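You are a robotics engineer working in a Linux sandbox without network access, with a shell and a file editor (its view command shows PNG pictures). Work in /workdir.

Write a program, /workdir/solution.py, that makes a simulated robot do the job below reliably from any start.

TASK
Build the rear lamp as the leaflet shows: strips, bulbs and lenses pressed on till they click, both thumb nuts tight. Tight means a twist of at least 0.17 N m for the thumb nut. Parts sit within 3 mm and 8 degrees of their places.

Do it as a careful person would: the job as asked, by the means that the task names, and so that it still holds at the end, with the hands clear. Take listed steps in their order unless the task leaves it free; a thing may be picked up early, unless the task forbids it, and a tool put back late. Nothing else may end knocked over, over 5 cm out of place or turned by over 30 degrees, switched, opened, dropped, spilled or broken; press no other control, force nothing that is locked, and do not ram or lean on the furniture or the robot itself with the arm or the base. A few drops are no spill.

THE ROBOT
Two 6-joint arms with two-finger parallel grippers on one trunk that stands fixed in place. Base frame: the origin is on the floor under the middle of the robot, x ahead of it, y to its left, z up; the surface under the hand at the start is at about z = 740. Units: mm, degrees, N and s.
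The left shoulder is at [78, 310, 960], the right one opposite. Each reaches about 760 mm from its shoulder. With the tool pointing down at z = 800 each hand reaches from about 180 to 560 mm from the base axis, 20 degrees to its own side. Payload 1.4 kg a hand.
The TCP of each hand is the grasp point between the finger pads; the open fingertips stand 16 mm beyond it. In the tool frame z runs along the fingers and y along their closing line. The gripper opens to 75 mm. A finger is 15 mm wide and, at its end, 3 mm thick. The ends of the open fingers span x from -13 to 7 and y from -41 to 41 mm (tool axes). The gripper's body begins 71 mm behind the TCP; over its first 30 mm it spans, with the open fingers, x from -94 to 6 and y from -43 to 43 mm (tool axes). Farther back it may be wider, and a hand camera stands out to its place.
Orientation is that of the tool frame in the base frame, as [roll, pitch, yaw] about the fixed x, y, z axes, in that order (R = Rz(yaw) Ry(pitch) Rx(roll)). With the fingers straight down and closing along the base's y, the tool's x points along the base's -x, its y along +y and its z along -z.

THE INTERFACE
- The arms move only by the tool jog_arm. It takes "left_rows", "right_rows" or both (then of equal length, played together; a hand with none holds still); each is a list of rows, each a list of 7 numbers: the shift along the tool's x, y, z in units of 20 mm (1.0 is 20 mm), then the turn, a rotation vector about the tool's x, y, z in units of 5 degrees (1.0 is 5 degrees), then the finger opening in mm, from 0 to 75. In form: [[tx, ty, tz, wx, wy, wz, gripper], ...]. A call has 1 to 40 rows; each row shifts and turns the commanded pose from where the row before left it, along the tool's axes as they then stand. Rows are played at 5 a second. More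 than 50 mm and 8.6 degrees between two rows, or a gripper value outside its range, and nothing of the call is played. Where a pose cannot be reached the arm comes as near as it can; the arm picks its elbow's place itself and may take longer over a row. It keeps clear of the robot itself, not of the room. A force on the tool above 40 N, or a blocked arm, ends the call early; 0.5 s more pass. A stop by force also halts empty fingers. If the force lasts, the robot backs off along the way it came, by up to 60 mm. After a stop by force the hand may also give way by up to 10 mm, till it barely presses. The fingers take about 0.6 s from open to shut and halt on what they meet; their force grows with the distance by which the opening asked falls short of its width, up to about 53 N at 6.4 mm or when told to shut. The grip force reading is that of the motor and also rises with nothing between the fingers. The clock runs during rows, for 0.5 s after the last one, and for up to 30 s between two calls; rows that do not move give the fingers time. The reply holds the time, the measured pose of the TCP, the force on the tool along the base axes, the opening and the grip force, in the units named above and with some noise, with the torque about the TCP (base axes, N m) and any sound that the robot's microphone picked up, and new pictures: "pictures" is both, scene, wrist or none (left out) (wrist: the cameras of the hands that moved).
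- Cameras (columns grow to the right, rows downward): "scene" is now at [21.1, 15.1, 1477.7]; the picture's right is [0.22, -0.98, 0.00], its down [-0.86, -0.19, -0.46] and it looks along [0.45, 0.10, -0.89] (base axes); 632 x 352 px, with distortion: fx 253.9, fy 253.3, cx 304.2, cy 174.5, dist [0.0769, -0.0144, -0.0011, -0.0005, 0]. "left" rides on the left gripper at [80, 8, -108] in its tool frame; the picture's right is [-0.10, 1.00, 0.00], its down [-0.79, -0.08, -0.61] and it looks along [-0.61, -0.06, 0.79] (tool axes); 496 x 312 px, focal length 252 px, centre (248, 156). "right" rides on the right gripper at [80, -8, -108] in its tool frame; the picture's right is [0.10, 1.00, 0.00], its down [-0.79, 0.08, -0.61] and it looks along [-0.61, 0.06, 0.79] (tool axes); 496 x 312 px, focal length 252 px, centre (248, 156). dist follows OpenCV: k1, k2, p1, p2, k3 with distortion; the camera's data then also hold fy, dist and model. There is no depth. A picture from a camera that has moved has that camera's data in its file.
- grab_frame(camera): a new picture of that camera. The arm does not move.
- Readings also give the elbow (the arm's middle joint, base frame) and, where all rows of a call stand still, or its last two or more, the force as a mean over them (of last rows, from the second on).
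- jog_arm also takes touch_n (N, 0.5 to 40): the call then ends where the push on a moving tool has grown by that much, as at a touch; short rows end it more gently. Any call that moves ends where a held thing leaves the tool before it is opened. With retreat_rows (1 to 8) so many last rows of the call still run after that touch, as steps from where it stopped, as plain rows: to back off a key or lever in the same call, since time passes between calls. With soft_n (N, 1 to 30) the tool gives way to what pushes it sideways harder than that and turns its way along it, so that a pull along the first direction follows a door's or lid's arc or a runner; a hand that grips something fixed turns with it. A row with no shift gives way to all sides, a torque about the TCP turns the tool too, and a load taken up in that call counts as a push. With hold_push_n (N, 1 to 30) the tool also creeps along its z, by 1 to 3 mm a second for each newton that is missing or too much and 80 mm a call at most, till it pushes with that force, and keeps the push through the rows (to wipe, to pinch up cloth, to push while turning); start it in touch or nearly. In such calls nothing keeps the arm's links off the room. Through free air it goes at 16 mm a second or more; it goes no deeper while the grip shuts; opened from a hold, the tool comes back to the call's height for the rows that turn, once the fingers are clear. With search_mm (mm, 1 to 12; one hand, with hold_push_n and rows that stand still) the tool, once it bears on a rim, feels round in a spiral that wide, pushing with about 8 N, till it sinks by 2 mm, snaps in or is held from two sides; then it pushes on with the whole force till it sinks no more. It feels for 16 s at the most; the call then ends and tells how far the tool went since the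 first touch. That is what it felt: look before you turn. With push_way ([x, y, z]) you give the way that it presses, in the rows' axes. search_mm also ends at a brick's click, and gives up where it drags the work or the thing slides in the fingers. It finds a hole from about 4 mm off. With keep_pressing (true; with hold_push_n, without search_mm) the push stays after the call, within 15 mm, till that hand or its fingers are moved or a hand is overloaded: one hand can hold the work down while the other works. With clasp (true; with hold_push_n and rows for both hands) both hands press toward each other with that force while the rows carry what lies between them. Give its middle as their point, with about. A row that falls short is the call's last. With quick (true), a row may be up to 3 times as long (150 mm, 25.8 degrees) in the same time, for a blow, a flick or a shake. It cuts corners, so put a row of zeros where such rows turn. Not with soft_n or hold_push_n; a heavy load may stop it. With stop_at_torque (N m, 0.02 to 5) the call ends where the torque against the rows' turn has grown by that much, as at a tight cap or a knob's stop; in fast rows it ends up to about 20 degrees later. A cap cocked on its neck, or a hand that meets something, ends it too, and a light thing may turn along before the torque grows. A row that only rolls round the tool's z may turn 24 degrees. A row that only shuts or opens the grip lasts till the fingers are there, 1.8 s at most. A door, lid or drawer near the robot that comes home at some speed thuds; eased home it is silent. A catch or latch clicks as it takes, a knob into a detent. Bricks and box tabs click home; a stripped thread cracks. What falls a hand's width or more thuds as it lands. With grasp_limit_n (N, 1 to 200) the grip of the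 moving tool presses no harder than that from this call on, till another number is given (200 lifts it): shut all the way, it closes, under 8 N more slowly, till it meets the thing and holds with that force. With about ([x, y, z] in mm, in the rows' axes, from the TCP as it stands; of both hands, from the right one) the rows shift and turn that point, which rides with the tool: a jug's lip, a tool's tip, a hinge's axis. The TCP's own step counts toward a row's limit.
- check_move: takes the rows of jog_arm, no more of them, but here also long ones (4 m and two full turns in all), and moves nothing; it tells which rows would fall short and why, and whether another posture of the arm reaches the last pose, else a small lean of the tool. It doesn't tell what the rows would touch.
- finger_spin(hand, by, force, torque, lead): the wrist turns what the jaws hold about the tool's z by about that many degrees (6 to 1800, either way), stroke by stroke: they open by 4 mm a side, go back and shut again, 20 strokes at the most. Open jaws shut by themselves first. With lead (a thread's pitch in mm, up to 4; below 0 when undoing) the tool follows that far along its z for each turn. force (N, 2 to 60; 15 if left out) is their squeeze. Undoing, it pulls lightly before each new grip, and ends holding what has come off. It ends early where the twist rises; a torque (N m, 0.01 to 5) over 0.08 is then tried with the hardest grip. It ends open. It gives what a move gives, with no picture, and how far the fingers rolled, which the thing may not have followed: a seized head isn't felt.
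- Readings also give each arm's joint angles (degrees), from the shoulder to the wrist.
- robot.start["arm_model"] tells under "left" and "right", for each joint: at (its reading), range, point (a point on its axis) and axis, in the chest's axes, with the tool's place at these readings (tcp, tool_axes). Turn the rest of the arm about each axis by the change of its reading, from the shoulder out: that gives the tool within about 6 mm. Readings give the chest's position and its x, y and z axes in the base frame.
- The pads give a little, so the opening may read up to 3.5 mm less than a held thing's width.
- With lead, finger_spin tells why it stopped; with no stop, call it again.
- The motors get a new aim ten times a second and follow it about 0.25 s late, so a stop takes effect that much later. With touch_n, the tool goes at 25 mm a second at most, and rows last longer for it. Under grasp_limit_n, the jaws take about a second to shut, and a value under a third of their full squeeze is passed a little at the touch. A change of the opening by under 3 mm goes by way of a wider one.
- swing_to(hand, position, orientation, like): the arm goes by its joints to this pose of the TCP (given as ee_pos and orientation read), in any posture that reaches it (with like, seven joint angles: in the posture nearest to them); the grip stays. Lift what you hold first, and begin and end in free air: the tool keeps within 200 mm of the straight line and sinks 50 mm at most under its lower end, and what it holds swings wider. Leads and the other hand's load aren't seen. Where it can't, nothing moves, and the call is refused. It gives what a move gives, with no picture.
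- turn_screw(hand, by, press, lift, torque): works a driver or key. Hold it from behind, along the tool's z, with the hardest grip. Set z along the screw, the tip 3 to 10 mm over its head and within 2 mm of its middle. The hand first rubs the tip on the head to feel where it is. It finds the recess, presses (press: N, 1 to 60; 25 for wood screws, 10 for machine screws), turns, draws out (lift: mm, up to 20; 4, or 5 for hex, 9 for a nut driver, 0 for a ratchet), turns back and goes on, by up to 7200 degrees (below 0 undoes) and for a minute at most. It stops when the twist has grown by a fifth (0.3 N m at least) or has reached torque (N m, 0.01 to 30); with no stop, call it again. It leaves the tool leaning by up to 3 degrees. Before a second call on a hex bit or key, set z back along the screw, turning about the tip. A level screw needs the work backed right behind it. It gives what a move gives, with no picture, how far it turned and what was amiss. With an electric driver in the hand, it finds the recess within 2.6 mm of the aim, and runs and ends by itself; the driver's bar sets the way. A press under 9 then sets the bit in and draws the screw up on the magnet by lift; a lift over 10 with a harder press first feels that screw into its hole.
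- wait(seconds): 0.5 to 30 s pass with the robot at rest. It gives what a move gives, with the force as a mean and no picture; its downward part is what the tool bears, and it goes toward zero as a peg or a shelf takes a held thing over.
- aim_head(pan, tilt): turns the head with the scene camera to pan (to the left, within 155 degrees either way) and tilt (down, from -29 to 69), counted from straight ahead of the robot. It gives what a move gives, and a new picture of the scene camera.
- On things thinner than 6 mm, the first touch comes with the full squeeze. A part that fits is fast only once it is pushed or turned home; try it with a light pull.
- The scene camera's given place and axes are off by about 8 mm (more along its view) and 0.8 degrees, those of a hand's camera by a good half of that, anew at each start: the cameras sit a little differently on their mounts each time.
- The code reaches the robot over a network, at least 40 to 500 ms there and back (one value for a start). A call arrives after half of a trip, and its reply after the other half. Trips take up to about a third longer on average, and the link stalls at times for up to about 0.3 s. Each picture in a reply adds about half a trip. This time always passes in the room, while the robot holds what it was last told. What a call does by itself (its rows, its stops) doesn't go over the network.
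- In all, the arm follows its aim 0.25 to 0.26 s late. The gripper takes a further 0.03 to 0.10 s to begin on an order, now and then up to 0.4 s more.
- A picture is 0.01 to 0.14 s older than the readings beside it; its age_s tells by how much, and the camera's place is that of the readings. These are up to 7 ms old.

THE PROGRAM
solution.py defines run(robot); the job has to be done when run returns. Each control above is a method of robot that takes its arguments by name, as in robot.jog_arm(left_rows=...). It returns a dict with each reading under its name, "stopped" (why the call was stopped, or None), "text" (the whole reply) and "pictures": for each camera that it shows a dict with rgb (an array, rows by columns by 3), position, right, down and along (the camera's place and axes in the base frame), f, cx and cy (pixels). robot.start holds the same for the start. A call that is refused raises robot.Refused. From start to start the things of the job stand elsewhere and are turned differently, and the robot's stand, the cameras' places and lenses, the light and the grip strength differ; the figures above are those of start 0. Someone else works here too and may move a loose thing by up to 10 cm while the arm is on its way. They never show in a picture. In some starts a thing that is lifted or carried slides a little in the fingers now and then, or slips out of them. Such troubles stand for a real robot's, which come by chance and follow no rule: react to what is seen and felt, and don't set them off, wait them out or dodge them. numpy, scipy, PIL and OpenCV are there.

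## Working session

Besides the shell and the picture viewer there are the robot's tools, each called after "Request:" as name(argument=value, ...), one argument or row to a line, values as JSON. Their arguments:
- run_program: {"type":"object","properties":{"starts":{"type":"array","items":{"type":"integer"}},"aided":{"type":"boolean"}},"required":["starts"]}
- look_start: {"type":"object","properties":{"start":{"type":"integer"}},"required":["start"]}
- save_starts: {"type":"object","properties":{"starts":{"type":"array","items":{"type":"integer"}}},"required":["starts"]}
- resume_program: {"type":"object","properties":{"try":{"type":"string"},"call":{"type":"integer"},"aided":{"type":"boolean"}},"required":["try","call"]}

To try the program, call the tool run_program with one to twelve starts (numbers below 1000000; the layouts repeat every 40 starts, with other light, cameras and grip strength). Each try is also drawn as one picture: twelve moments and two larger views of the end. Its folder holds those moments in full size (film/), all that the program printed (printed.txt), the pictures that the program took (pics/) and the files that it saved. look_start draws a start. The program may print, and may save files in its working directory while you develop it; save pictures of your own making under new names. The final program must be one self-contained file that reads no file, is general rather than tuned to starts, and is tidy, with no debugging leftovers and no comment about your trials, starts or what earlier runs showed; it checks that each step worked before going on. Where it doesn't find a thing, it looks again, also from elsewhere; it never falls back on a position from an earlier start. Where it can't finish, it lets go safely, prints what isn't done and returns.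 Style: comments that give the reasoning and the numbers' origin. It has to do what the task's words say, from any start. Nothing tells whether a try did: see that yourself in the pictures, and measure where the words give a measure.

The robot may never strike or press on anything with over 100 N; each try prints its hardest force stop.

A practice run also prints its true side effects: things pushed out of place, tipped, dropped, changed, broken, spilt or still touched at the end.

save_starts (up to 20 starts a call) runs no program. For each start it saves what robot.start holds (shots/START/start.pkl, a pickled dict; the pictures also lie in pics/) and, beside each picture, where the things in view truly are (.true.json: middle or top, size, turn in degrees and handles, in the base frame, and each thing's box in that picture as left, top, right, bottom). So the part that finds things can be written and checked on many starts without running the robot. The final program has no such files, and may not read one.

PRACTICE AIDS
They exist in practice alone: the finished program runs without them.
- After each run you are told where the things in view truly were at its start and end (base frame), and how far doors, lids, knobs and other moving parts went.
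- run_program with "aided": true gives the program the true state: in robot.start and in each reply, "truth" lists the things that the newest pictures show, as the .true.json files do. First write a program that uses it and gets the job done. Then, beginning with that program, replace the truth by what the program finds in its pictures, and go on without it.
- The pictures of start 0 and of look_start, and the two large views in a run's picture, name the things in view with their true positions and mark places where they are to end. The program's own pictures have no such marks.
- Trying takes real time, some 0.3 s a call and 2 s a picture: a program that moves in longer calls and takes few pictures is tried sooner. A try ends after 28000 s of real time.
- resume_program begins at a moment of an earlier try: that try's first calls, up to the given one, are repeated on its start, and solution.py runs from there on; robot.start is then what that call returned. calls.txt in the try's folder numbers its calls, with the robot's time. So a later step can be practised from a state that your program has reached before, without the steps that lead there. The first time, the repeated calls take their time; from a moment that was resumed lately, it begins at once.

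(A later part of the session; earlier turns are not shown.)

```bash
cd /workdir; wc -l src/*; ls exp dev; grep GO runs/031_start127/trace.txt | cut -c1-220 | head -40
```

```text
     7 src/00_head.py
   136 src/10_geometry.py
    90 src/20_shapes.py
   235 src/25_parts.py
   187 src/30_vision.py
   138 src/40_filter.py
   236 src/50_world.py
    93 src/55_room.py
   164 src/60_arm.py
   193 src/65_planning.py
   266 src/70_handling.py
    88 src/72_nuts.py
   147 src/75_search.py
    95 src/80_job.py
  2075 total
dev:
arm0.py
ba.pkl
ba.py
ba2.pkl
ba2.py
base0.py
build.py
bundle.py
cal1.py
cal6.pkl
common.py
cu.py
cu2.py
devhead.py
devtail.py
ed.py
fing.py
fing0.pkl
fing1.pkl
fing2.py
geo0.py
hM.pkl
hM2.pkl
kin0.py
layouts.pkl
ld.py
logwrap.py
map.py
mock.py
mont.py
obs6.pkl
off.py
ortho.py
ov.py
reach.py
replay.py
sol.py
t1.py
t10.py
t11.py
t12.py
t13.py
t14.py
t15.py
t16.py
t17.py
t18.py
t18h.py
t19.py
t2.py
t20.py
t21.py
t22.py
t23.py
t24.py
t25.py
t26.py
t27.py
t28.py
t29.py
t3.py
t30.py
t31.py
t32.py
t33.py
t34.py
t35.py
t36.py
t37.py
t38.py
t39.py
t4.py
t40.py
t41.py
t42.py
t43.py
t44.py
t45.py
t46.py
t47.py
t5.py
t6.py
t7.py
t8.py
t9.py
tr.sh

exp:
base.py
e1.py
e10.py
e11.py
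e2.py
e3.py
e4.py
e5.py
e6.py
e7.py
e8.py
e9.py
  10 GO 7 [ -2. 106.  76.] [  2. 126.  32.] None [0.5, -0.3, 1.1] [0.2, 0.2, 0.1, 0.1, 0.1]
  18 GO 10 [  2. 126.  32.] [72. 19. 68.] STOP [-12.4, -8.6, -3.3] [-45.0, -84.4, -23.2, -9.4, -6.0]
  26 GO 10 [70. 33. 61.] [  6. 127.  34.] STOP [1.5, 1.2, 0.5] [39.3, 21.7, 8.6, 41.8, 21.5]
  34 GO 23 [  6. 127.  34.] [72. 33. 63.] STOP [3.6, 2.8, -0.4] [-4.6, 0.4, -0.3, -0.2, -0.2]
  42 GO 17 [71. 34. 63.] [  2. 126.  32.] None [1.5, 2.3, 0.8] [39.3, 17.7, 1.1, 0.1, 0.1]
  50 GO 4 [  2. 126.  32.] [30. 89. 41.] None [-1.9, -2.7, 0.1] [-0.1, -0.1, -0.1, -0.1, -0.1]
  58 GO 5 [30. 89. 41.] [68. 25. 65.] None [-5.1, -3.2, -0.2] [27.0, 6.2, -19.0, -38.9, -46.9]
  66 GO 1 [71. 33. 63.] [74. 33. 64.] STOP [4.6, 3.2, -1.3] [4.0, -0.4, -0.2, -0.1, -0.2]
  74 GO 3 [74. 33. 64.] [71. 33. 64.] STOP [4.1, 2.3, 0.6] [-4.9, 5.0, -0.3, -0.2, -0.2]
  82 GO 4 [71. 34. 63.] [31. 88. 42.] None [4.8, 3.7, -0.8] [-12.3, -3.3, -6.7, -15.8, 65.8]
  90 GO 6 [31. 88. 41.] [-17. 143.  33.] None [1.8, 1.7, -0.7] [0.1, 0.1, 0.1, 0.1, 0.1]
  98 GO 6 [-17. 143.  33.] [31. 87. 41.] None [-4.1, -3.6, -0.6] [0.3, -0.1, -0.1, -0.1, -0.1]
```

```bash
cd /workdir; cat exp/e3.py; cat exp/base.py; grep GO runs/031_start130/trace.txt | cut -c1-220 | head -30
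```

```text
def run(robot):
    job=getjob(robot)
    for arm in job.arms: arm.play(between(arm.sign, arm.q, arm.aim(arm.home), 45, 8))
    def flow(a,b):
        a,b=(cv2.cvtColor(x['rgb'][:130],cv2.COLOR_RGB2GRAY) for x in (a,b))
        p=cv2.goodFeaturesToTrack(a,60,.03,8)
        if p is None: return 0
        q,ok,_=cv2.calcOpticalFlowPyrLK(a,b,p,None,maxLevel=4)
        return round(float(np.median((q-p)[ok[:,0]>0,0,1])),1)
    for arm in job.arms[:1]:
        az=-8 if 0 else 35
        def go(r,z,mm,tilt=20):
            q0=arm.q; T=arm.polar(az,r,z,0,tilt)
            path=between(arm.sign,arm.sent,arm.aim(T),mm,8)
            arm.play(path,15,look=True); r0=job.link.reply; pics=[r0['pictures'][arm.name]]; q1=arm.q
            for i in range(4): pics.append(job.link.call('grab_frame',camera=arm.name)['pictures'][arm.name])
            job.link.call('wait',seconds=1.); pics.append(job.link.call('grab_frame',camera=arm.name)['pictures'][arm.name])
            job.link.call('wait',seconds=.5)
            trace('GO',len(path),q0[1:4].round(),q1[1:4].round(),r0['stopped'] and 'STOP',r0[arm.name+'_force'],[flow(p,pics[-1]) for p in pics[:-1]])
        go(300,880,45)
        for mm in (45,20):
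            go(560,860,mm); go(300,880,mm)
        go(440,880,45); go(560,860,45); go(610,860,45); go(560,860,45); go(440,880,45); go(220,880,45); go(440,880,45)
def getjob(robot):
    robot=Logged(robot)
    if 'RESUME' in globals():
        job=restore(RESUME,Link(robot))
        job.steps=list(STEPS)[len([t for t in job.world.things if t.on is job.world.housing]):]
    else: job=Job(robot)
    if 'ONLY' in globals(): job.steps=[STEPS[i] for i in ONLY]
    return job
SEATS=[(k,c,raised(s,6*(k=='nut'))) for k,c,s in STEPS]
def ALTERNATE(job): return int(job.world.housing.slots[0]+abs(job.link.robot.start['left_ee_pos'][0])*10)%3!=0
def probe(job):
    trace('PROBE',ALTERNATE(job),job.link.clicks,job.link.pops); checkpoint(job,'built')
    if job.link.clicks-job.link.pops>=10: return
    for lens in [t for t in job.world.things if t.kind=='lens']:
        arm=min(job.arms,key=lambda a:stretch(lens.pose[:3,3],a)); job.take_turn(arm)
        top=tool_pose(put(lens.pose,(0,0,40+16)),heading(lens.pose[:3,3]-shoulder(arm.sign)))
        arm.travel(arm.near(raised(top,25)),0)
        for h in (2,-4,-10,-18,-6,25):
            arm.line(raised(top,h),mm=3,still=3,touching=True)
        trace('PROBE',str(lens),job.link.clicks,job.link.pops)
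  10 GO 7 [ -2. 107.  75.] [  2. 126.  33.] None [-1.1, -0.5, -0.9] [-0.1, -0.1, -0.0, -0.0, -0.0]
  18 GO 10 [  2. 126.  33.] [72. 18. 70.] None [-2.5, -1.7, 1.0] [-0.3, -0.1, 0.0, -0.1, -0.0]
  26 GO 10 [72. 19. 69.] [  2. 126.  32.] None [2.2, 1.0, 0.3] [0.2, 0.1, 0.1, 0.1, 0.1]
  34 GO 22 [  2. 126.  32.] [72. 19. 69.] None [0.3, 0.7, -0.3] [0.1, -0.0, 0.0, 0.0, -0.0]
  42 GO 21 [72. 19. 69.] [  2. 126.  32.] None [-1.4, -1.1, 0.3] [0.1, 0.1, 0.1, 0.1, 0.1]
  50 GO 4 [  2. 126.  32.] [30. 89. 40.] None [-1.1, -1.6, 0.6] [-0.0, -0.0, -0.0, 0.0, 0.1]
  58 GO 5 [30. 89. 40.] [72. 19. 69.] None [-0.9, -0.8, -0.2] [-0.1, 1.9, 0.7, 0.0, 0.2]
  66 GO 1 [71. 20. 69.] [72. 22. 66.] None [3.0, 2.0, 0.1] [0.3, -0.1, 0.6, 0.2, 0.1]
  74 GO 1 [72. 22. 66.] [71. 19. 69.] None [-2.3, -1.8, 1.2] [1.3, 0.3, 0.2, 0.4, 0.5]
  82 GO 4 [71. 18. 70.] [32. 86. 42.] None [3.0, 1.9, 0.3] [-0.1, -0.1, -0.2, -0.1, -0.2]
  90 GO 6 [32. 86. 42.] [-17. 141.  36.] None [1.1, 1.6, 0.1] [0.2, 0.2, 0.2, 0.1, 0.2]
  98 GO 6 [-17. 141.  36.] [31. 87. 41.] None [-4.7, -2.7, -0.9] [-0.5, -0.1, -0.1, 0.1, -0.0]
```

```bash
cd /workdir; cat src/00_head.py src/10_geometry.py src/20_shapes.py src/25_parts.py
```

```text
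"""Builds the rear lamp: strips, reflector cups, bulbs, lenses, bezel, thumb nuts.

Lengths are in mm, angles in degrees, forces in N; a pose is a 4 x 4 matrix.
"""
import cv2
import numpy as np


# ---------------------------------------------------------------- geometry

UP = np.array([0., 0., 1.])
DOWN = np.diag([-1., 1., -1.])      # tool axes with the fingers straight down
norm = np.linalg.norm


def rot(vector):
    return cv2.Rodrigues(np.radians(np.asarray(vector, float)))[0]


def pose(point=(0, 0, 0), turn=(0, 0, 0)):
    T = np.eye(4)
    T[:3, :3] = turn if np.ndim(turn) == 2 else rot(turn)
    T[:3, 3] = point
    return T


def inv(T):
    return pose(-T[:3, 3] @ T[:3, :3], T[:3, :3].T)


def put(T, points):
    return np.asarray(points, float) @ T[:3, :3].T + T[:3, 3]


def step(x):
    return pose(x[:3], x[3:6])


def gap(A, B):
    """The step (shift, rotation vector) that leads from pose A to pose B, in A's axes."""
    D = inv(A) @ B
    w = np.array([D[2, 1] - D[1, 2], D[0, 2] - D[2, 0], D[1, 0] - D[0, 1]]) / 2
    angle = np.degrees(np.arctan2(norm(w), (np.trace(D) - 2) / 2))
    return np.concatenate([D[:3, 3], w * angle / max(norm(w), 1e-12)])


def spin(yaw):
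    return pose(turn=(0, 0, yaw))


def shifted(T, by):
    return pose(by) @ T


def raised(T, by):
    return shifted(T, (0, 0, by))


def heading(vector):
    return np.degrees(np.arctan2(vector[1], vector[0]))


def along(yaw):
    return np.array([np.cos(np.radians(yaw)), np.sin(np.radians(yaw)), 0.])


def wrap(angle, period=360):
    return (angle + period / 2) % period - period / 2


def lean(T):
    """Angle between a pose's z axis and the vertical."""
    return np.degrees(np.arccos(np.clip(T[2, 2], -1, 1)))


def apart(A, B):
    return norm(A[:2, 3] - B[:2, 3])


def tool_pose(point, yaw=0, tilt=0):
    """Fingers down, closing line level; tilt swings the fingertips forward, towards yaw."""
    return pose(point, rot((0, 0, yaw)) @ rot((0, -tilt, 0)) @ DOWN)


def slopes(function, size, h=0.01):
    """Jacobian of a function of a vector, at zero."""
    f0 = function(np.zeros(size))
    return np.stack([(function(h * e) - f0) / h for e in np.eye(size)], -1)


# ---------------------------------------------------------------- kinematics
# Axes, link lengths and ranges are those of robot.start["arm_model"]. sign is +1 for the
# left arm and -1 for the right. The joints: turret, shoulder, elbow, wrist pitch, yaw, roll.

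JOINT_LOW = np.array([-148., -88., 2., -88., 2., -118.])
JOINT_HIGH = np.array([173., 118., 175., 88., 178., 118.])
UPPER_ARM, FOREARM, FOREARM_BEND = 264., np.hypot(245, 60), np.degrees(np.arctan2(60, 245))
WRIST_LINK = 74.
WRIST_IN_TOOL = np.array([-44., 0., -166.3])


def shoulder(sign):
    return np.array([60., 300. * sign, 960.])


def chain(sign, q):
    """Poses of shoulder, elbow, wrist pitch joint, wrist centre and tool."""
    frames = [pose(shoulder(sign), (0, 0, -sign * q[0])) @ pose((20, 0, 0), (0, q[1], 0))]
    for link in (pose((0, 0, UPPER_ARM), (0, q[2] - 90, 0)),
                 pose((245, 0, 60), (0, q[3] - 90, 0)),
                 pose((0, 0, -WRIST_LINK), rot((sign * (q[4] - 90), 0, 0)) @ rot((0, 0, sign * q[5]))),
                 pose(WRIST_IN_TOOL, DOWN)):
        frames.append(frames[-1] @ link)
    return frames


def forward(sign, q):
    return chain(sign, q)[-1]


def joints(sign, T):
    """Joint angles for a tool pose; beyond reach the elbow comes out past its range."""
    wrist = put(T, WRIST_IN_TOOL) - shoulder(sign)
    turret = heading(wrist)
    Q = rot((0, 0, -turret)) @ T[:3, :3] @ DOWN
    pitch = np.arctan2(Q[0, 2], Q[2, 2])
    r = norm(wrist[:2]) + WRIST_LINK * np.sin(pitch) - 20
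    z = wrist[2] + WRIST_LINK * np.cos(pitch)
    d = np.hypot(r, z)
    at_shoulder, at_elbow = np.degrees(np.arccos(np.clip(
        [(UPPER_ARM ** 2 + d * d - FOREARM ** 2) / (2 * UPPER_ARM * d),
         (UPPER_ARM ** 2 + FOREARM ** 2 - d * d) / (2 * UPPER_ARM * FOREARM)], -1, 1)))
    upper = 90 - heading((r, z)) - at_shoulder
    elbow = 180 + FOREARM_BEND - at_elbow
    return np.array([-sign * turret, upper, elbow, wrap(np.degrees(pitch) - upper - elbow + 180),
                     90 - sign * np.degrees(np.arcsin(np.clip(Q[1, 2], -1, 1))),
                     sign * heading((Q[1, 1], Q[1, 0]))])


def joint_room(q):
    """Degrees left to the nearest joint limit; the elbow also has to stay bent by 10."""
    return min((q - JOINT_LOW).min(), (JOINT_HIGH - q).min(), q[2] - FOREARM_BEND - 10)


# ---------------------------------------------------------------- shapes
# All sizes were measured in pictures of the hand cameras. A part's origin is the middle
# of its underside.

# Which way the colour changes from outside an edge to inside it (red, green, blue).
ANY, REDDER = (0, 0, 0), (.77, -.45, -.45)
LIGHTER, DARKER = (.58, .58, .58), (-.58, -.58, -.58)


def circle(r, z, count=16, at=(0, 0), start=0., stop=360.):
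    a = np.radians(start + (np.arange(count) + .5) * (stop - start) / count)
    return np.c_[at[0] + r * np.cos(a), at[1] + r * np.sin(a), np.full(count, float(z))]


def grid(xs, ys, zs):
    return np.array(np.meshgrid(xs, ys, zs), float).reshape(3, -1).T


def solid(bottom, top, half=(0, 0), radius=0., at=(0, 0), bore=-1e3):
    """An upright block with rounded corners: a box, a cylinder or, with a bore, a ring."""
    return [*at, (bottom + top) / 2, *half, (top - bottom) / 2, radius, bore]


class Shape:
    """What a camera sees of a thing.

    An edge is a row of: point, the normals of the two faces that meet there, the change
    of colour across it, whether it also shows while both faces are in view (then the
    second one counts as inside), and how far it can be trusted.
    """

    def __init__(self):
        self.edges = np.zeros((0, 14))
        self.lumps = []     # convex point sets; they hide what lies behind them
        self.drums = []     # (radius, bottom, top) about the z axis: hide the thing's own edges
        self.probes = []    # (points, {tint: weight}): colours expected in and around it
        self.solids = []    # what the arms must keep clear of, see solid()

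    def add(self, points, first, second, change, crease=False, trust=1.):
        columns = [np.broadcast_to(c, (len(points), 3)) for c in (points, first, second, change)]
        flags = np.broadcast_to((crease, trust), (len(points), 2))
        self.edges = np.vstack([self.edges, np.c_[(*columns, flags)]])

    def turned(self, profile, change, at=(0, 0), count=32, creases=(), sides=()):
        """A body of revolution; the profile's (radius, z) run with the material on the left."""
        profile = np.array(profile, float)
        d = np.diff(profile, axis=0)
        normals = np.c_[d[:, 1], -d[:, 0]] / norm(d, axis=1)[:, None]
        for i in range(1, len(profile) - 1):
            first, second = (circle(*n, count) for n in normals[i - 1:i + 1])
            self.add(circle(*profile[i], count, at), first, second, change, i in creases)
        for i in sides:     # a round wall shows its outline on one of many lines
            facets = circle(*normals[i], 72)
            lines = max(2, round(norm(d[i]) / 4))
            for share in (np.arange(lines) + .5) / lines:
                self.add(circle(*(profile[i] + share * d[i]), 72, at, 2.5, 362.5),
                         facets, np.roll(facets, -1, 0), change)

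    def boxed(self, half, profile, change, at=(0, 0), spacing=4., trim=2.):
        """A rectangular body; the profile's (offset from the rectangle, z) run upwards."""
        profile = np.array(profile, float)
        d = np.diff(profile, axis=0)
        normals = np.c_[d[:, 1], -d[:, 0]] / norm(d, axis=1)[:, None]
        for side in range(4):
            out, run = along(90 * side), along(90 * side + 90)
            length = half[1 - side % 2] - trim
            row = np.linspace(-length, length, int(2 * length / spacing) + 2)[:, None] * run
            for i in range(1, len(profile) - 1):
                middle = out * (half[side % 2] + profile[i, 0]) + (*at, profile[i, 1])
                first, second = (out * n[0] + UP * n[1] for n in normals[i - 1:i + 1])
                self.add(middle + row, first, second, change)

    def keep(self, test):
        self.edges = self.edges[test(*self.edges[:, :3].T)]

    def visible(self, eye):
        """The edges that make an outline as seen from this point."""
        edges = self.edges
        ray = eye - edges[:, :3]
        first, second = (ray * edges[:, 3:6]).sum(1), (ray * edges[:, 6:9]).sum(1)
        edges = edges[(first * second < 0) | ((edges[:, 12] > 0) & (first > 0) & (second > 0))]
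        for radius, bottom, top in self.drums:
            point, ray = edges[:, :3], eye - edges[:, :3]
            enter, leave = (np.maximum(z - point[:, 2], 0) / ray[:, 2] for z in (bottom, top))
            nearest = -(point[:, :2] * ray[:, :2]).sum(1) / (ray[:, :2] ** 2).sum(1)
            passes = point[:, :2] + np.clip(nearest, enter, leave)[:, None] * ray[:, :2]
            edges = edges[(norm(passes, axis=1) > radius - .3) | (point[:, 2] > top - .1)]
        return edges


TABLE = 740.            # given with the task; the filter absorbs what it is off by
TABLE_HALF = np.array([650., 350.])
# The leaflet leans back from its foot line, its x axis; it is read from the side of -y.
LEAFLET_HALF = np.array([210., 148.5])
LEAFLET_FACE = pose(turn=(60, 0, 0)) @ pose((0, LEAFLET_HALF[1], 0))
DECK = 24.              # top of the housing above the table
SOCKETS = [(u, 18) for u in (-111, -37, 37, 111)]     # in the housing's frame, TURN to FOG
FRAMES = [(u, -41) for u in (-100, 100)]
STUDS = [(u, 18) for u in (-175, 175)]
RACK = [(u, 0) for u in (-65.5, -21.8, 21.8, 65.5)]     # the bulb rack's slots, 6 mm above the table
LIGHTS = ["orange", "red", "white", "red"]              # the leaflet's colours, TURN to FOG


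def surround(r, bottom, top, margin):
    """Points just outside the outline of an upright cylinder whose x axis faces the camera."""
    return np.vstack([circle(r + margin, top, 8, start=80, stop=280),
                      circle(r + margin, bottom, 8, start=-100, stop=100)])


def drum(r, bottom, top, at=(0, 0)):
    return np.vstack([circle(r, bottom, 16, at), circle(r, top, 16, at)])


def rim(half, z, count=10):
    """Points along a rectangle."""
    return np.vstack([grid(np.linspace(-half[0], half[0], count), (-half[1], half[1]), [z]),
                      grid((-half[0], half[0]), np.linspace(-half[1], half[1], count // 2), [z])])


def bulb_shape(colour):
    shape = Shape()
    shape.turned([(0, 16.9), (8.5, 16.9), (8.5, 30.3), (5.6, 33.5), (0, 33.5)],
                 ANY if colour == "white" else REDDER, count=24, sides=[1, 2])
    shape.lumps = [drum(9, 2, 34)]
    shape.solids = [solid(0, 34, radius=9)]
    shape.probes = [(np.vstack([circle(5.5, z, 6) for z in (20, 26, 31)]), {colour: 1}),
                    (surround(9, 12, 33, 4), {colour: -1})]
    return shape


def bladed_shape(colour):
    """A bulb with its grey collar and flat blade, which show well against the dark housing only."""
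    shape = bulb_shape(colour)
    shape.turned([(0, 9.6), (8.8, 9.6), (8.8, 16), (8.8, 17)], ANY, sides=[1])
    shape.boxed((7.9, 2.35), [(-1, .35), (0, .35), (0, 9)], LIGHTER, spacing=1.5, trim=.8)
    for x, y in grid((-1, 1), (-1, 1), [0])[:, :2]:
        shape.add(grid([7.9 * x], [2.35 * y], np.arange(1, 9, 1.5)), (x, 0, 0), (0, y, 0), LIGHTER)
    shape.drums = [(8.8, 9.6, 10.6)]
    return shape


def lens_shape(colour):
    shape = Shape()
    shape.turned([(0, 0), (28.7, 0), (28.7, 3.2), (26, 3.2), (26, 36.6), (21.7, 40), (0, 40)],
                 ANY if colour == "white" else REDDER, count=48, sides=[3])
    shape.drums = [(25.8, 0, 36.6)]
    shape.lumps = [np.vstack([circle(29, 0), circle(27, 39)])]
    shape.solids = [solid(0, 40, radius=26), solid(0, 3.2, radius=28.7)]
    shape.probes = [(np.vstack([circle(21, 38, 12), circle(10, 38, 4), circle(22, 8, 8)]), {colour: 1}),
                    (surround(27, 0, 39, 6), {colour: -1})]
    return shape


def cup_shape():
    shape = Shape()
    shape.turned([(0, 0), (21.7, 0), (21.5, 15), (0, 15)], ANY, count=40)
    shape.edges[:40, 13] = .3       # its side mirrors the table
    shape.add(circle(12.4, 4.3, 32), -circle(1, 0, 32), circle(-.3, .95, 32), ANY, True)
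    shape.lumps = [drum(21.5, 0, 15)]
    shape.solids = [solid(0, 15, radius=21.5, bore=19), solid(0, 9, radius=21.5, bore=13)]
    shape.probes = [(np.vstack([circle(19.5, 14, 14), circle(16, 8, 10, start=70, stop=290)]),
                     {"table": -.6, "white": .4}),
                    (surround(21.5, -3, 15, 6), {"table": .6, "white": -.4})]
    return shape


def nut_shape():
    shape = Shape()
    shape.turned([(0, 4.9), (11.2, 4.9), (11.2, 15), (0, 15)], DARKER, count=24, sides=[1])
    shape.add(circle(2.8, 15, 12), -circle(1, 0, 12), UP, LIGHTER, True)
    shape.lumps = [drum(11.5, 0, 15)]
    shape.solids = [solid(0, 15, radius=11.5)]
    shape.probes = [(np.vstack([circle(8, 14, 8), circle(8, 8, 8)]), {"dark": 1}),
                    (surround(11.5, 4, 15, 4), {"dark": -1})]
    return shape


def strip_shape():
    shape = Shape()
    shape.boxed((45, 12), [(0, .8), (0, 13.2), (-1, 13.2)], ANY)
    shape.edges[:, 12] = 1      # its sides mirror what is around, so the top stands out from them
    shape.boxed((45, 12), [(-1, .8), (0, .8), (0, 13.2)], REDDER)
    for x, y in grid((-1, 1), (-1, 1), [0])[:, :2]:
        shape.add(grid([45 * x], [12 * y], (4, 7, 10)), (x, 0, 0), (0, y, 0), REDDER)
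    shape.lumps = [grid((-45, 45), (-12, 12), (0, 13))]
    shape.solids = [solid(0, 14, (45, 12))]
    shape.probes = [(rim((41, 8), 7), {"red": 1}), (rim((55, 22), 7), {"red": -1})]
    return shape


def bezel_shape():
    shape = Shape()
    rings = [(u, 0) for u, _ in SOCKETS]
    for at in rings:
        shape.turned([(0, 0), (32, 0), (32, 8.6), (0, 8.6)], ANY, at, 40)
    shape.keep(lambda x, y, z: abs(y) > 17)
    for radius, count, at in [(27.2, 40, at) for at in rings] + [(3.55, 10, (u, 0)) for u, _ in STUDS]:
        shape.add(circle(radius, 8.6, count, at), -circle(1, 0, count), UP, ANY, True)
    for side in (-1, 1):    # the webs
        row = grid([-170, -162, -154, -146, -76, -72, -2, 2, 72, 76, 146, 154, 162, 170], [14 * side], [0])
        shape.add(row, -UP, (0, side, 0), ANY)
        shape.add(row + 8.6 * UP, (0, side, 0), UP, ANY)
    webs = [((u, 0), (10, 14)) for u in (-74, 0, 74)] + [((u, 0), (25, 14)) for u in (-163, 163)]
    shape.lumps = [grid((u - a, u + a), (-b, b), (0, 9)) for (u, _), (a, b) in webs] + [
        np.vstack([circle(r, z, 3, at, start, start + 65) for r in (27, 32) for z in (0, 9)])
        for at in rings for start in range(0, 360, 45)]
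    shape.solids = [solid(0, 9, radius=32, at=at, bore=27) for at in rings] + [
        solid(0, 9, half, at=at) for at, half in webs]
    full = [circle(29.6, 7, 8, at) for at in rings] + [grid((-165, -150, -74, 0, 74, 150, 165), (-7, 7), [7])]
    clear = [circle(14, 4, 4, at) for at in rings] + [
        grid((-165, -74, 0, 74, 165), (-30, 30), [4]), grid((-200, 200), (-5, 5), [4])]
    shape.probes = [(np.vstack(full), {"grey": 1}), (np.vstack(clear), {"grey": -1})]
    return shape


def housing_shape():
    shape = Shape()
    shape.boxed((194.4, 61), [(-9, DECK - 22), (0, DECK - 22), (0, DECK - 2.3), (-2.3, DECK), (-9, DECK)],
                DARKER, spacing=7, trim=8)
    shape.edges[:, 13] = .1     # the rounded, glossy sides give a poor outline
    for u, v in SOCKETS:
        shape.turned([(0, DECK), (11.8, DECK), (11.8, DECK + 9.6), (0, DECK + 9.6)], LIGHTER, (u, v))
        shape.edges[-64:-32, 13] = .3
        for side in (-1, 1):    # the slot
            shape.add(grid(u + np.linspace(-6, 6, 6), [v + 2.7 * side], [DECK + 8.5]),
                      (0, -side, 0), UP, LIGHTER, True)
    top = DECK + 4.5
    for at in FRAMES:           # only their top edges are sharp
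        shape.boxed((48.7, 15.75), [(0, DECK), (0, top), (-1, top)], LIGHTER, at)
        shape.boxed((46.1, 13.15), [(1, top), (0, top), (0, DECK)], LIGHTER, at)
    shape.lumps = [grid((-195, 195), (-62, 62), (0, DECK))]
    shape.solids = [solid(0, DECK, (195, 62))] + [solid(0, DECK + 10, radius=12, at=at) for at in SOCKETS] + [
        solid(0, top, (49, 16), at=at) for at in FRAMES] + [solid(0, 49, radius=3, at=at) for at in STUDS]
    shape.probes = [(rim((186, 54), DECK - 3, 20), {"dark": .8}),
                    (rim((212, 80), DECK / 2, 20), {"dark": -.8}),
                    (np.vstack([circle(7, DECK + 8, 4, at) for at in SOCKETS]), {"white": .2})]
    return shape


def rack_shape():
    shape = Shape()
    shape.boxed((89.5, 19.5), [(-1, 0), (0, 0), (0, 5.3), (-1, 5.3)], ANY, spacing=6)
    for u, _ in RACK:
        shape.turned([(0, 5.3), (11.2, 5.3), (11.2, 15), (0, 15)], ANY, (u, 0), 16)
        for side in (-1, 1):
            shape.add(grid(u + np.linspace(-6, 6, 4), [2.8 * side], [14.5]), (0, -side, 0), UP, LIGHTER, True)
    shape.solids = [solid(0, 6, (90, 20))] + [solid(0, 16, radius=12, at=at) for at in RACK]
    shape.probes = [(rim((84, 14), 5, 14), {"white": 1}), (rim((101, 31), 2, 14), {"white": -1})]
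    return shape


def table_shape():
    shape = Shape()
    shape.boxed(TABLE_HALF, [(-9, -25), (0, -25), (0, 0), (-9, 0)], ANY, spacing=25)
    shape.keep(lambda x, y, z: z > -1)
    # Walls stand a little beyond the table's back and sides.
    shape.solids = [solid(-50, 0, TABLE_HALF), solid(0, 999, (999, 100), at=(0, TABLE_HALF[1] + 140))] + [
        solid(0, 999, (100, 999), at=(side * (TABLE_HALF[0] + 150), 0)) for side in (-1, 1)]
    shape.probes = [(rim(TABLE_HALF - 22, 0, 24), {"table": 1}), (rim(TABLE_HALF + 22, 0, 24), {"table": -1})]
    return shape


def leaflet_shape():
    shape = Shape()
    shape.boxed(LEAFLET_HALF, [(-9, -1), (0, -1), (0, 0), (-9, 0)], LIGHTER, spacing=10)
    shape.edges = shape.edges[shape.edges[:, 2] == 0]
    shape.edges[:, 12] = 1
    shape.edges[:, :3] = put(LEAFLET_FACE, shape.edges[:, :3])
    for columns in (slice(3, 6), slice(6, 9)):
        shape.edges[:, columns] = shape.edges[:, columns] @ LEAFLET_FACE[:3, :3].T
    shape.lumps = [put(LEAFLET_FACE, rim(LEAFLET_HALF + 8, 0))]
    shape.solids = [solid(0, z + 20, (215, 80 - z * .289), at=(0, 75 + z * .289)) for z in range(0, 260, 20)]
    inside, outside = (put(LEAFLET_FACE, rim(LEAFLET_HALF + d, 0, 16)) for d in (-12, 14))
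    shape.probes = [(inside, {"white": 1}), (outside[outside[:, 2] < 150], {"white": -1})]
    return shape


SHAPES = {("table", None): table_shape(), ("leaflet", None): leaflet_shape(),
          ("cup", None): cup_shape(), ("nut", None): nut_shape(), ("strip", None): strip_shape(),
          ("bezel", None): bezel_shape(), ("housing", None): housing_shape(), ("rack", None): rack_shape(),
          **{(kind, colour): make(colour) for colour in LIGHTS
             for kind, make in (("bulb", bulb_shape), ("bladed", bladed_shape), ("lens", lens_shape))}}
ROUND = ("bulb", "lens", "cup", "nut")
# The loose things, large ones first: how many there are, and how well colours and outline
# have to fit. The limits lie between what the things score and what anything else does.
EVIDENT = {("bezel", None): (1, .75, .6), ("strip", None): (2, .75, .5),
           ("lens", "red"): (2, .6, .6), ("lens", "orange"): (1, .6, .6), ("lens", "white"): (1, .5, .52),
           ("cup", None): (4, .5, .55), ("rack", None): (1, .4, .57), ("nut", None): (2, .55, .66),
           ("bulb", "red"): (2, .55, .88), ("bulb", "orange"): (1, .55, .88), ("bulb", "white"): (1, .65, .7)}

# A finger's outline as the hand camera sees it, in the tool's frame: x, thickness, z.
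FINGER = np.array([(6.7, 24.9, -53.3), (6.7, 7.4, -11.9), (6.5, 2.6, 16), (5.9, .1, 15.8),
                   (-4.4, .1, 15.9), (-17.3, .1, 1.5), (-47, 2.1, -31)])


def finger_shape(opening, eye):
    shape = Shape()
    for side in (-1, 1):
        corners = (FINGER + (0, opening / 2, 0)) * (1, side, 1)
        for a, b in zip(corners, corners[1:]):
            count = int(np.clip(norm(b - a) / 3, 2, 12))
            out = side * np.cross(b - a, eye - a)
            sight = np.cross(out, b - a)
            out, sight = out / norm(out), sight / norm(sight)
            shape.add(a + (np.arange(count)[:, None] + .5) / count * (b - a), out + sight, out - sight, DARKER)
        base = grid((-60, 7), (side * opening / 2, side * (opening / 2 + 26)), [-72])
        shape.lumps += [corners[1:], np.vstack([corners[[0, 1, 5, 6]], base])]
    shape.lumps.append(grid((-94, 8), (-78, 78), (-63, -80)))
    return shape


# The plate that the arms stand on hangs over the table's front edge.
PLATE = grid((-150, 148), (-405, 405), (880, 894))


def arm_lumps(sign, q):
    """Convex bodies around an arm's links, for what it hides."""
    frames = chain(sign, q)
    knots = [shoulder(sign) - 50 * UP] + [f[:3, 3] for f in frames[:4]] + [put(frames[4], (-44, 0, -80))]
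    ball = np.vstack([np.eye(3), -np.eye(3), grid((-1, 1), (-1, 1), (-1, 1)) / 1.73]) * 62
    return [np.vstack([a + ball, b + ball]) for a, b in zip(knots, knots[1:])] + [
        put(frames[4], grid((-94, 10), (-65, 65), (-100, 16))),
        put(frames[4], grid((-20, 108), (-25, 25), (-140, -95)))]
```

```bash
cd /workdir; cat src/30_vision.py src/40_filter.py
```

```text
# ---------------------------------------------------------------- pictures

def ramp(x, low, high):
    return np.clip((x - low) / (high - low), 0, 1)


def blur(image, sigma):
    return cv2.GaussianBlur(image, (0, 0), sigma)


class View:
    """One picture. free marks the pixels that show something else than the gripper."""

    def __init__(self, picture):
        self.rgb = picture["rgb"].astype(np.float32)
        self.focal = np.array([picture["f"], picture.get("fy", picture["f"])])
        self.centre = np.array([picture["cx"], picture["cy"]]) - .5
        self.distortion = picture.get("dist")
        axes = np.linalg.svd(np.c_[picture["right"], picture["down"], picture["along"]])
        self.given = pose(picture["position"], axes[0] @ axes[2])
        self.free = np.ones(self.rgb.shape[:2], np.uint8)
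        smooth = blur(self.rgb, .8)
        self.slope = [cv2.Scharr(smooth, cv2.CV_32F, *d) / 32 for d in ((1, 0), (0, 1))]
        self.tints = {}

    def pixels(self, points):
        u = points[..., :2] / np.maximum(points[..., 2:], 1.)
        if self.distortion is not None:
            k1, k2, p1, p2, k3 = self.distortion
            x, y = u[..., 0], u[..., 1]
            r = np.minimum(x * x + y * y, 3)
            u = np.stack([x * k + 2 * p1 * x * y + p2 * (r + 2 * x * x),
                          y * k + p1 * (r + 2 * y * y) + 2 * p2 * x * y], -1)
        return u * self.focal + self.centre

    @staticmethod
    def sample(image, pixels):
        """The image's values at an array of pixels; zero outside of it."""
        flat = np.clip(pixels.reshape(-1, 2), -9, 9999).astype(np.float32)
        padded = np.resize(flat, (len(flat) // 1024 + 1, 1024, 2))
        values = cv2.remap(image, padded, None, cv2.INTER_LINEAR)
        return values.reshape(-1, *image.shape[2:])[:len(flat)].reshape(pixels.shape[:-1] + image.shape[2:])

    def paint(self, mask, lumps, value, grow):
        """Draws convex point sets, given in the camera's frame."""
        for lump in lumps:
            front, back = lump[lump[:, 2] > 10, None], lump[lump[:, 2] <= 10]
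            if len(front):      # what lies behind the camera is cut off
                cuts = front + (back - front) * (front[..., 2:] - 10) / (front - back)[..., 2:]
                lump = np.vstack([front[:, 0], cuts.reshape(-1, 3)])
                hull = cv2.convexHull(np.round(self.pixels(lump)).astype(np.int32))
                cv2.fillConvexPoly(mask, hull, value)
                cv2.polylines(mask, [hull], True, value, 2 * grow + 1)

    def find_tints(self, bare, tone):
        """Rates each pixel for each colour class, against the bare table around it.

        bare marks where the table may show; tone is the table's (red, blue) over green, as
        logarithms. Ratios of colours don't change in shadows, and the local table colour
        takes out the camera's colour cast. Returns the tone as found in this picture.
        """
        log = np.log(blur(self.rgb, .8) + 6)
        look = np.dstack([log[..., 0] - log[..., 1], log[..., 2] - log[..., 1], log.mean(2)])
        for reach in (.1, .06, .04):
            table = bare & (norm(look[..., :2] - tone, axis=2) < reach) & (look[..., 2] > 3.9)
            if table.sum() > 1500:
                tone = np.median(look[table][:, :2], 0)
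        level = np.median(look[table][:, 2]) if table.sum() > 1500 else 4.8
        sums = np.dstack([look * table[..., None], table]).astype(np.float32)
        sums = cv2.resize(blur(cv2.resize(sums, None, fx=.25, fy=.25, interpolation=cv2.INTER_AREA), 4),
                          table.shape[::-1]) + 1e-3 * np.array([*tone, level, 1], np.float32)
        red, blue, light = np.moveaxis(look - sums[..., :3] / sums[..., 3:], 2, 0)
        coloured = ramp(red, .2, .45)
        yellow = ramp(-blue / np.maximum(red, .1), .35, .65)
        grey = ramp(blue - .3 * red, .025, .085) * (1 - coloured)
        dark = ramp(-light, .45, .8)
        odd = np.maximum(ramp(np.hypot(red, blue), .03, .09), ramp(abs(light), .12, .35))
        self.tints = {"red": coloured * (1 - yellow), "orange": coloured * yellow,
                      "dark": grey * dark, "white": grey * (1 - dark), "grey": grey, "table": 1 - odd}
        return tone

    def outline(self, shape, M, free):
        """A shape's edges in view at pose M in the camera's frame: edges, pixels, outward normals."""
        edges = shape.visible(inv(M)[:3, 3])
        points = put(M, edges[:, :3])
        at = self.pixels(points)
        first, second = edges[:, 3:6], edges[:, 6:9]
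        tangent = np.cross(first, second)
        facing = ((inv(M)[:3, 3] - edges[:, :3]) * second).sum(1)[:, None] > 0
        outward = np.where(facing, np.cross(second, tangent), np.cross(tangent, first))
        run, out = (self.pixels(points + .1 * d @ M[:3, :3].T) - at for d in (tangent, outward))
        normals = run[:, ::-1] * (1, -1) / (norm(run, axis=1)[:, None] + 1e-12)
        normals *= np.sign((normals * out).sum(1))[:, None]
        seen = (self.sample(free, at) > 0) & (points[:, 2] > 30)
        return edges[seen], at[seen], normals[seen]

    def contrast(self, pixels, normals, change):
        """The strength of an edge of the expected way and colour at these pixels (edge, trial, 2)."""
        gx, gy = (self.sample(s, pixels) for s in self.slope)
        nx, ny = normals[:, 0, None, None], normals[:, 1, None, None]
        across, askew = gx * nx + gy * ny, gx * ny - gy * nx
        known = change.any(1)[:, None]
        strength = np.where(known, -(across * change[:, None]).sum(2), norm(across, axis=2))
        return strength - .5 * np.where(known, abs((askew * change[:, None]).sum(2)), norm(askew, axis=2))

    def nearest_edges(self, at, normals, change, reach, least):
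        """Looks along each normal for an edge of the picture: its distance, and whether there is one."""
        steps = np.arange(-reach, reach + .01, .5)
        strength = self.contrast(at[:, None] + steps[:, None] * normals[:, None], normals, change)
        before, middle, after = strength[:, :-2], strength[:, 1:-1], strength[:, 2:]
        peak = (middle > before) & (middle >= after) & (middle > least * 1.73)
        best = (peak * np.sqrt(abs(middle)) * np.exp(-.5 * (steps[1:-1] / reach) ** 2)).argmax(1)
        pick = np.arange(len(at)), best
        fine = .25 * (before - after)[pick] / np.minimum((before - 2 * middle + after)[pick], -1e-6)
        return steps[1:-1][best] + fine, peak[pick]

    def sweep(self, shape, M, prior, free):
        """Slides a shape's outline over all places that the prior allows.

        Returns the step to the best one, and by how many pixels the outline may still be off.
        """
        edges, at, normals = (a[::len(a) // 120 + 1] for a in self.outline(shape, M, free))
        if len(edges) < 8:
            return np.zeros(6), 0
        J = slopes(lambda d: self.pixels(put(M @ step(d), edges[:, :3])), 6)
        G = J.mean(0)
        C = G @ prior @ G.T + .3 * np.eye(2)
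        gain = prior @ G.T @ np.linalg.inv(C)
        variances, axes = np.linalg.eigh(C)
        trials = grid(*(np.linspace(-4, 4, 1 + 2 * int(min(4 * v ** .5, 22))) for v in variances), [0])[:, :2]
        trials = trials[norm(trials, axis=1) <= 4]
        steps = (trials * variances ** .5) @ axes.T @ gain.T
        strength = self.contrast(at[:, None] + np.einsum("npk,tk->ntp", J, steps), normals, edges[:, 9:12])
        score = np.average(np.sqrt(np.clip(strength, 0, 16)), 0, edges[:, 13]) - .012 * (trials ** 2).sum(1)
        rest = np.einsum("npk,kl,npl->n", J, prior - gain @ G @ prior, J)
        return steps[score.argmax()], np.sqrt(rest.mean() + max(variances[1] / 200, .3))

    def fit(self, shape, M, prior, free, reaches=(3, 2, 2), worth=20, least=1.2, start=np.zeros(6)):
        """Moves a shape from pose M till its outline lies on the picture's edges.

        prior is the covariance of that step. Neighbouring edge points err alike, so all
        together count for no more than worth points of 0.3 px each, and a seventh unknown
        lets the whole outline swell or shrink, as blur and sharpening make it do.
        Returns the step, its covariance, the share of the outline found, and its length.
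        """
        x = np.r_[start, 0.]
        stiffness = np.diag(np.full(7, 1 / .25 ** 2))
        stiffness[:6, :6] = np.linalg.inv(prior)
        for reach in reaches:
            now = M @ step(x)
            edges, at, normals = self.outline(shape, now, free)
            if len(edges) < 8:
                return np.zeros(6), prior, 0., 0
            distance, found = self.nearest_edges(at, normals, edges[:, 9:12], reach, least)
            J = slopes(lambda d: (self.pixels(put(now @ step(d), edges[:, :3])) * normals).sum(1), 6)
            J = np.c_[J, np.ones(len(J))]
            wanted = distance + J[:, :6] @ x[:6]
            trust = edges[:, 13] * min(1, worth / len(J)) / .3 ** 2
            for _ in range(4):
                miss = wanted - J @ x
                weight = found * trust / (1 + (3.5 * miss / reach) ** 2) ** 2
                H = stiffness + J.T @ (J * weight[:, None])
                x = np.linalg.solve(H, J.T @ (weight * wanted))
        share = np.average(found & (abs(wanted - J @ x) < .8), weights=np.sqrt(trust))
        return x[:6], np.linalg.inv(H)[:6, :6], share, len(J)

    def match(self, shape, camera, places, yaws, free):
        """How well the colours fit a shape standing at each of many places (1 at best).

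        Without yaws the shape is round, and its x axis is turned towards the camera.
        """
        if yaws is None:
            yaws = heading((camera[:3, 3] - places).T)
        c, s = np.cos(np.radians(yaws))[:, None], np.sin(np.radians(yaws))[:, None]
        score, shown = 0., 1.
        for points, weights in shape.probes:
            x, y, z = points.T
            world = np.stack([c * x - s * y, s * x + c * y, z + 0 * c], -1) + places[:, None]
            at = self.pixels(put(inv(camera), world))
            seen = self.sample(free, at) > 0
            value = self.sample(sum(w * self.tints[t] for t, w in weights.items()), at)
            score = score + (value * seen).sum(1) / np.maximum(seen.sum(1), .4 * len(points))
            shown = np.minimum(shown, seen.mean(1))
        return score * (shown > .15)


# ---------------------------------------------------------------- what is where
# The arms' readings are off by degrees, and the cameras sit askew. One Kalman filter holds
# these errors together with the poses of all things, so that every look at a thing also
# calibrates the arm that looks.

class Filter:
    def __init__(self):
        self.P = np.zeros((0, 0))
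        self.owners = []

    def add(self, owner, sigmas):
        """Takes up unknowns; the owner's nudge() gets their corrections."""
        owner.slots = len(self.P) + np.arange(len(sigmas))
        self.owners.append(owner)
        self.P = np.pad(self.P, (0, len(sigmas)))
        self.fade(owner.slots, sigmas)

    def fade(self, slots, sigmas, keep=0.):
        """Forgets what is known about some unknowns, but for the share to keep."""
        keep = np.broadcast_to(keep, len(slots))
        self.P[slots] *= keep[:, None]
        self.P[:, slots] *= keep
        self.P[slots, slots] += np.square(sigmas) * (1 - keep ** 2)

    def loosen(self, slots, covariance):
        self.P[np.ix_(slots, slots)] += covariance

    def turn(self, slots, T):
        """Follows a turn of the frame that the six unknowns of a pose are counted in."""
        R = np.kron(np.eye(2), T[:3, :3])
        self.P[slots] = R.T @ self.P[slots]
        self.P[:, slots] = self.P[:, slots] @ R

    def spread(self, slots, A):
        return A @ self.P[np.ix_(slots, slots)] @ A.T

    def update(self, slots, A, prior, x, posterior):
        """A fit has narrowed the quantity A @ unknowns from (0, prior) to (x, posterior)."""
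        gain = self.P[:, slots] @ A.T @ np.linalg.inv(prior)
        self.P -= gain @ (prior - posterior) @ gain.T
        self.P = (self.P + self.P.T) / 2
        change = gain @ x
        for owner in self.owners:
            owner.nudge(change[owner.slots])


class Thing:
    """T is its pose in the frame of what it is on: a hand, the housing, or (None) the room."""

    def __init__(self, kind, colour, T):
        self.kind, self.colour, self.T = kind, colour, T
        self.shape = SHAPES[kind, colour]
        self.on = None
        self.round = kind in ROUND      # a bulb counts as round till its blade has been seen
        self.belief = 0.                # grows with each picture that shows it

    @property
    def pose(self):
        return self.on.pose @ self.T if self.on else self.T

    def nudge(self, change):
        self.T = self.T @ step(change)

    def __str__(self):
        return f"{self.colour} {self.kind}" if self.colour else self.kind


class Head:
    """The scene camera. The task gives its error as about 8 mm and 0.8 degrees."""
    SIGMAS = [6, 6, 10, .6, .6, .6]
    RANGE = 1300

    def __init__(self):
        self.name = "scene"
        self.error = np.zeros(6)
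        self.tone = np.array([.05, -.17])

    def nudge(self, change):
        self.error += change

    def camera(self, view, change=0.):
        return view.given @ step(self.error + change)


class Hand:
    """An arm's errors and its camera."""
    # Offsets of the joints, of the arm's foot and of the tool, and the play of the joints.
    PLAY = [.05, .08, .08, .2, .25, .3]
    SIGMAS = [1.5, 1.5, 1.5, 4, 2.5, 3.5] + [4, 4, 4] + [.8, .8, .8, .3, .3, .3] + PLAY
    RANGE = 450     # at this distance a bulb is 10 pixels wide

    def __init__(self, name):
        self.name = name
        self.sign = 1 if name == "left" else -1
        self.error = np.zeros(len(self.SIGMAS))
        self.tone = np.array([.05, -.18])
        # The camera's place and axes as the task gives them.
        self.mount = pose((80, 8 * self.sign, -108),
                          rot((0, 0, 5.7 * self.sign)) @ rot((0, -37.6, 0)) @ rot((0, 0, 90)))
        # The joints are off by degrees, yet in the middle of its work the hand is off by
        # a few mm only: there the foot's offset makes up for them.
        middle = np.array([400, 250 * self.sign, 800])
        q = joints(self.sign, tool_pose(middle))
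        self.swing = slopes(lambda d: forward(self.sign, q + d)[:3, 3], 6)

    def nudge(self, change):
        self.error += change

    def true(self, q, change=0.):
        """Where the tool truly is at these joint readings."""
        error = self.error + change
        T = forward(self.sign, q + error[:6] + error[15:]) @ step(error[9:15])
        return shifted(T, error[6:9] - self.swing @ error[:6])

    def aim(self, T):
        """The joint readings at which the tool truly is at T."""
        error = self.error
        T = shifted(T, self.swing @ error[:6] - error[6:9]) @ inv(step(error[9:15]))
        return joints(self.sign, T) - error[:6] - error[15:]

    def camera(self, view, change=0.):
        return self.true(view.joints, change) @ self.mount

    def find_mount(self, views):
        """Finds the camera's place on the gripper from the fingers' outline at several openings."""
        M = inv(self.mount)
        shapes = [finger_shape(view.opening, self.mount[:3, 3]) for view in views]
        whole = np.pad(np.ones(np.subtract(views[0].free.shape, 4), np.uint8), 2)
        for reaches in ((30, 20, 12, 8), (8, 5, 3), (3, 2, 2)):
            spread, shares = np.diag(np.square([4.5, 4.5, 4.5, .4, .4, .4])), []
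            M[:3, :3] = self.mount[:3, :3].T if reaches[0] > 3 else M[:3, :3]
            for view, shape in zip(views, shapes):
                x, after, share, _ = view.fit(shape, M, spread, whole, reaches, 30, 6)
                M, spread = M @ step(x), after if reaches[0] < 30 else spread
                shares.append(share)
        return inv(M), min(shares)
```

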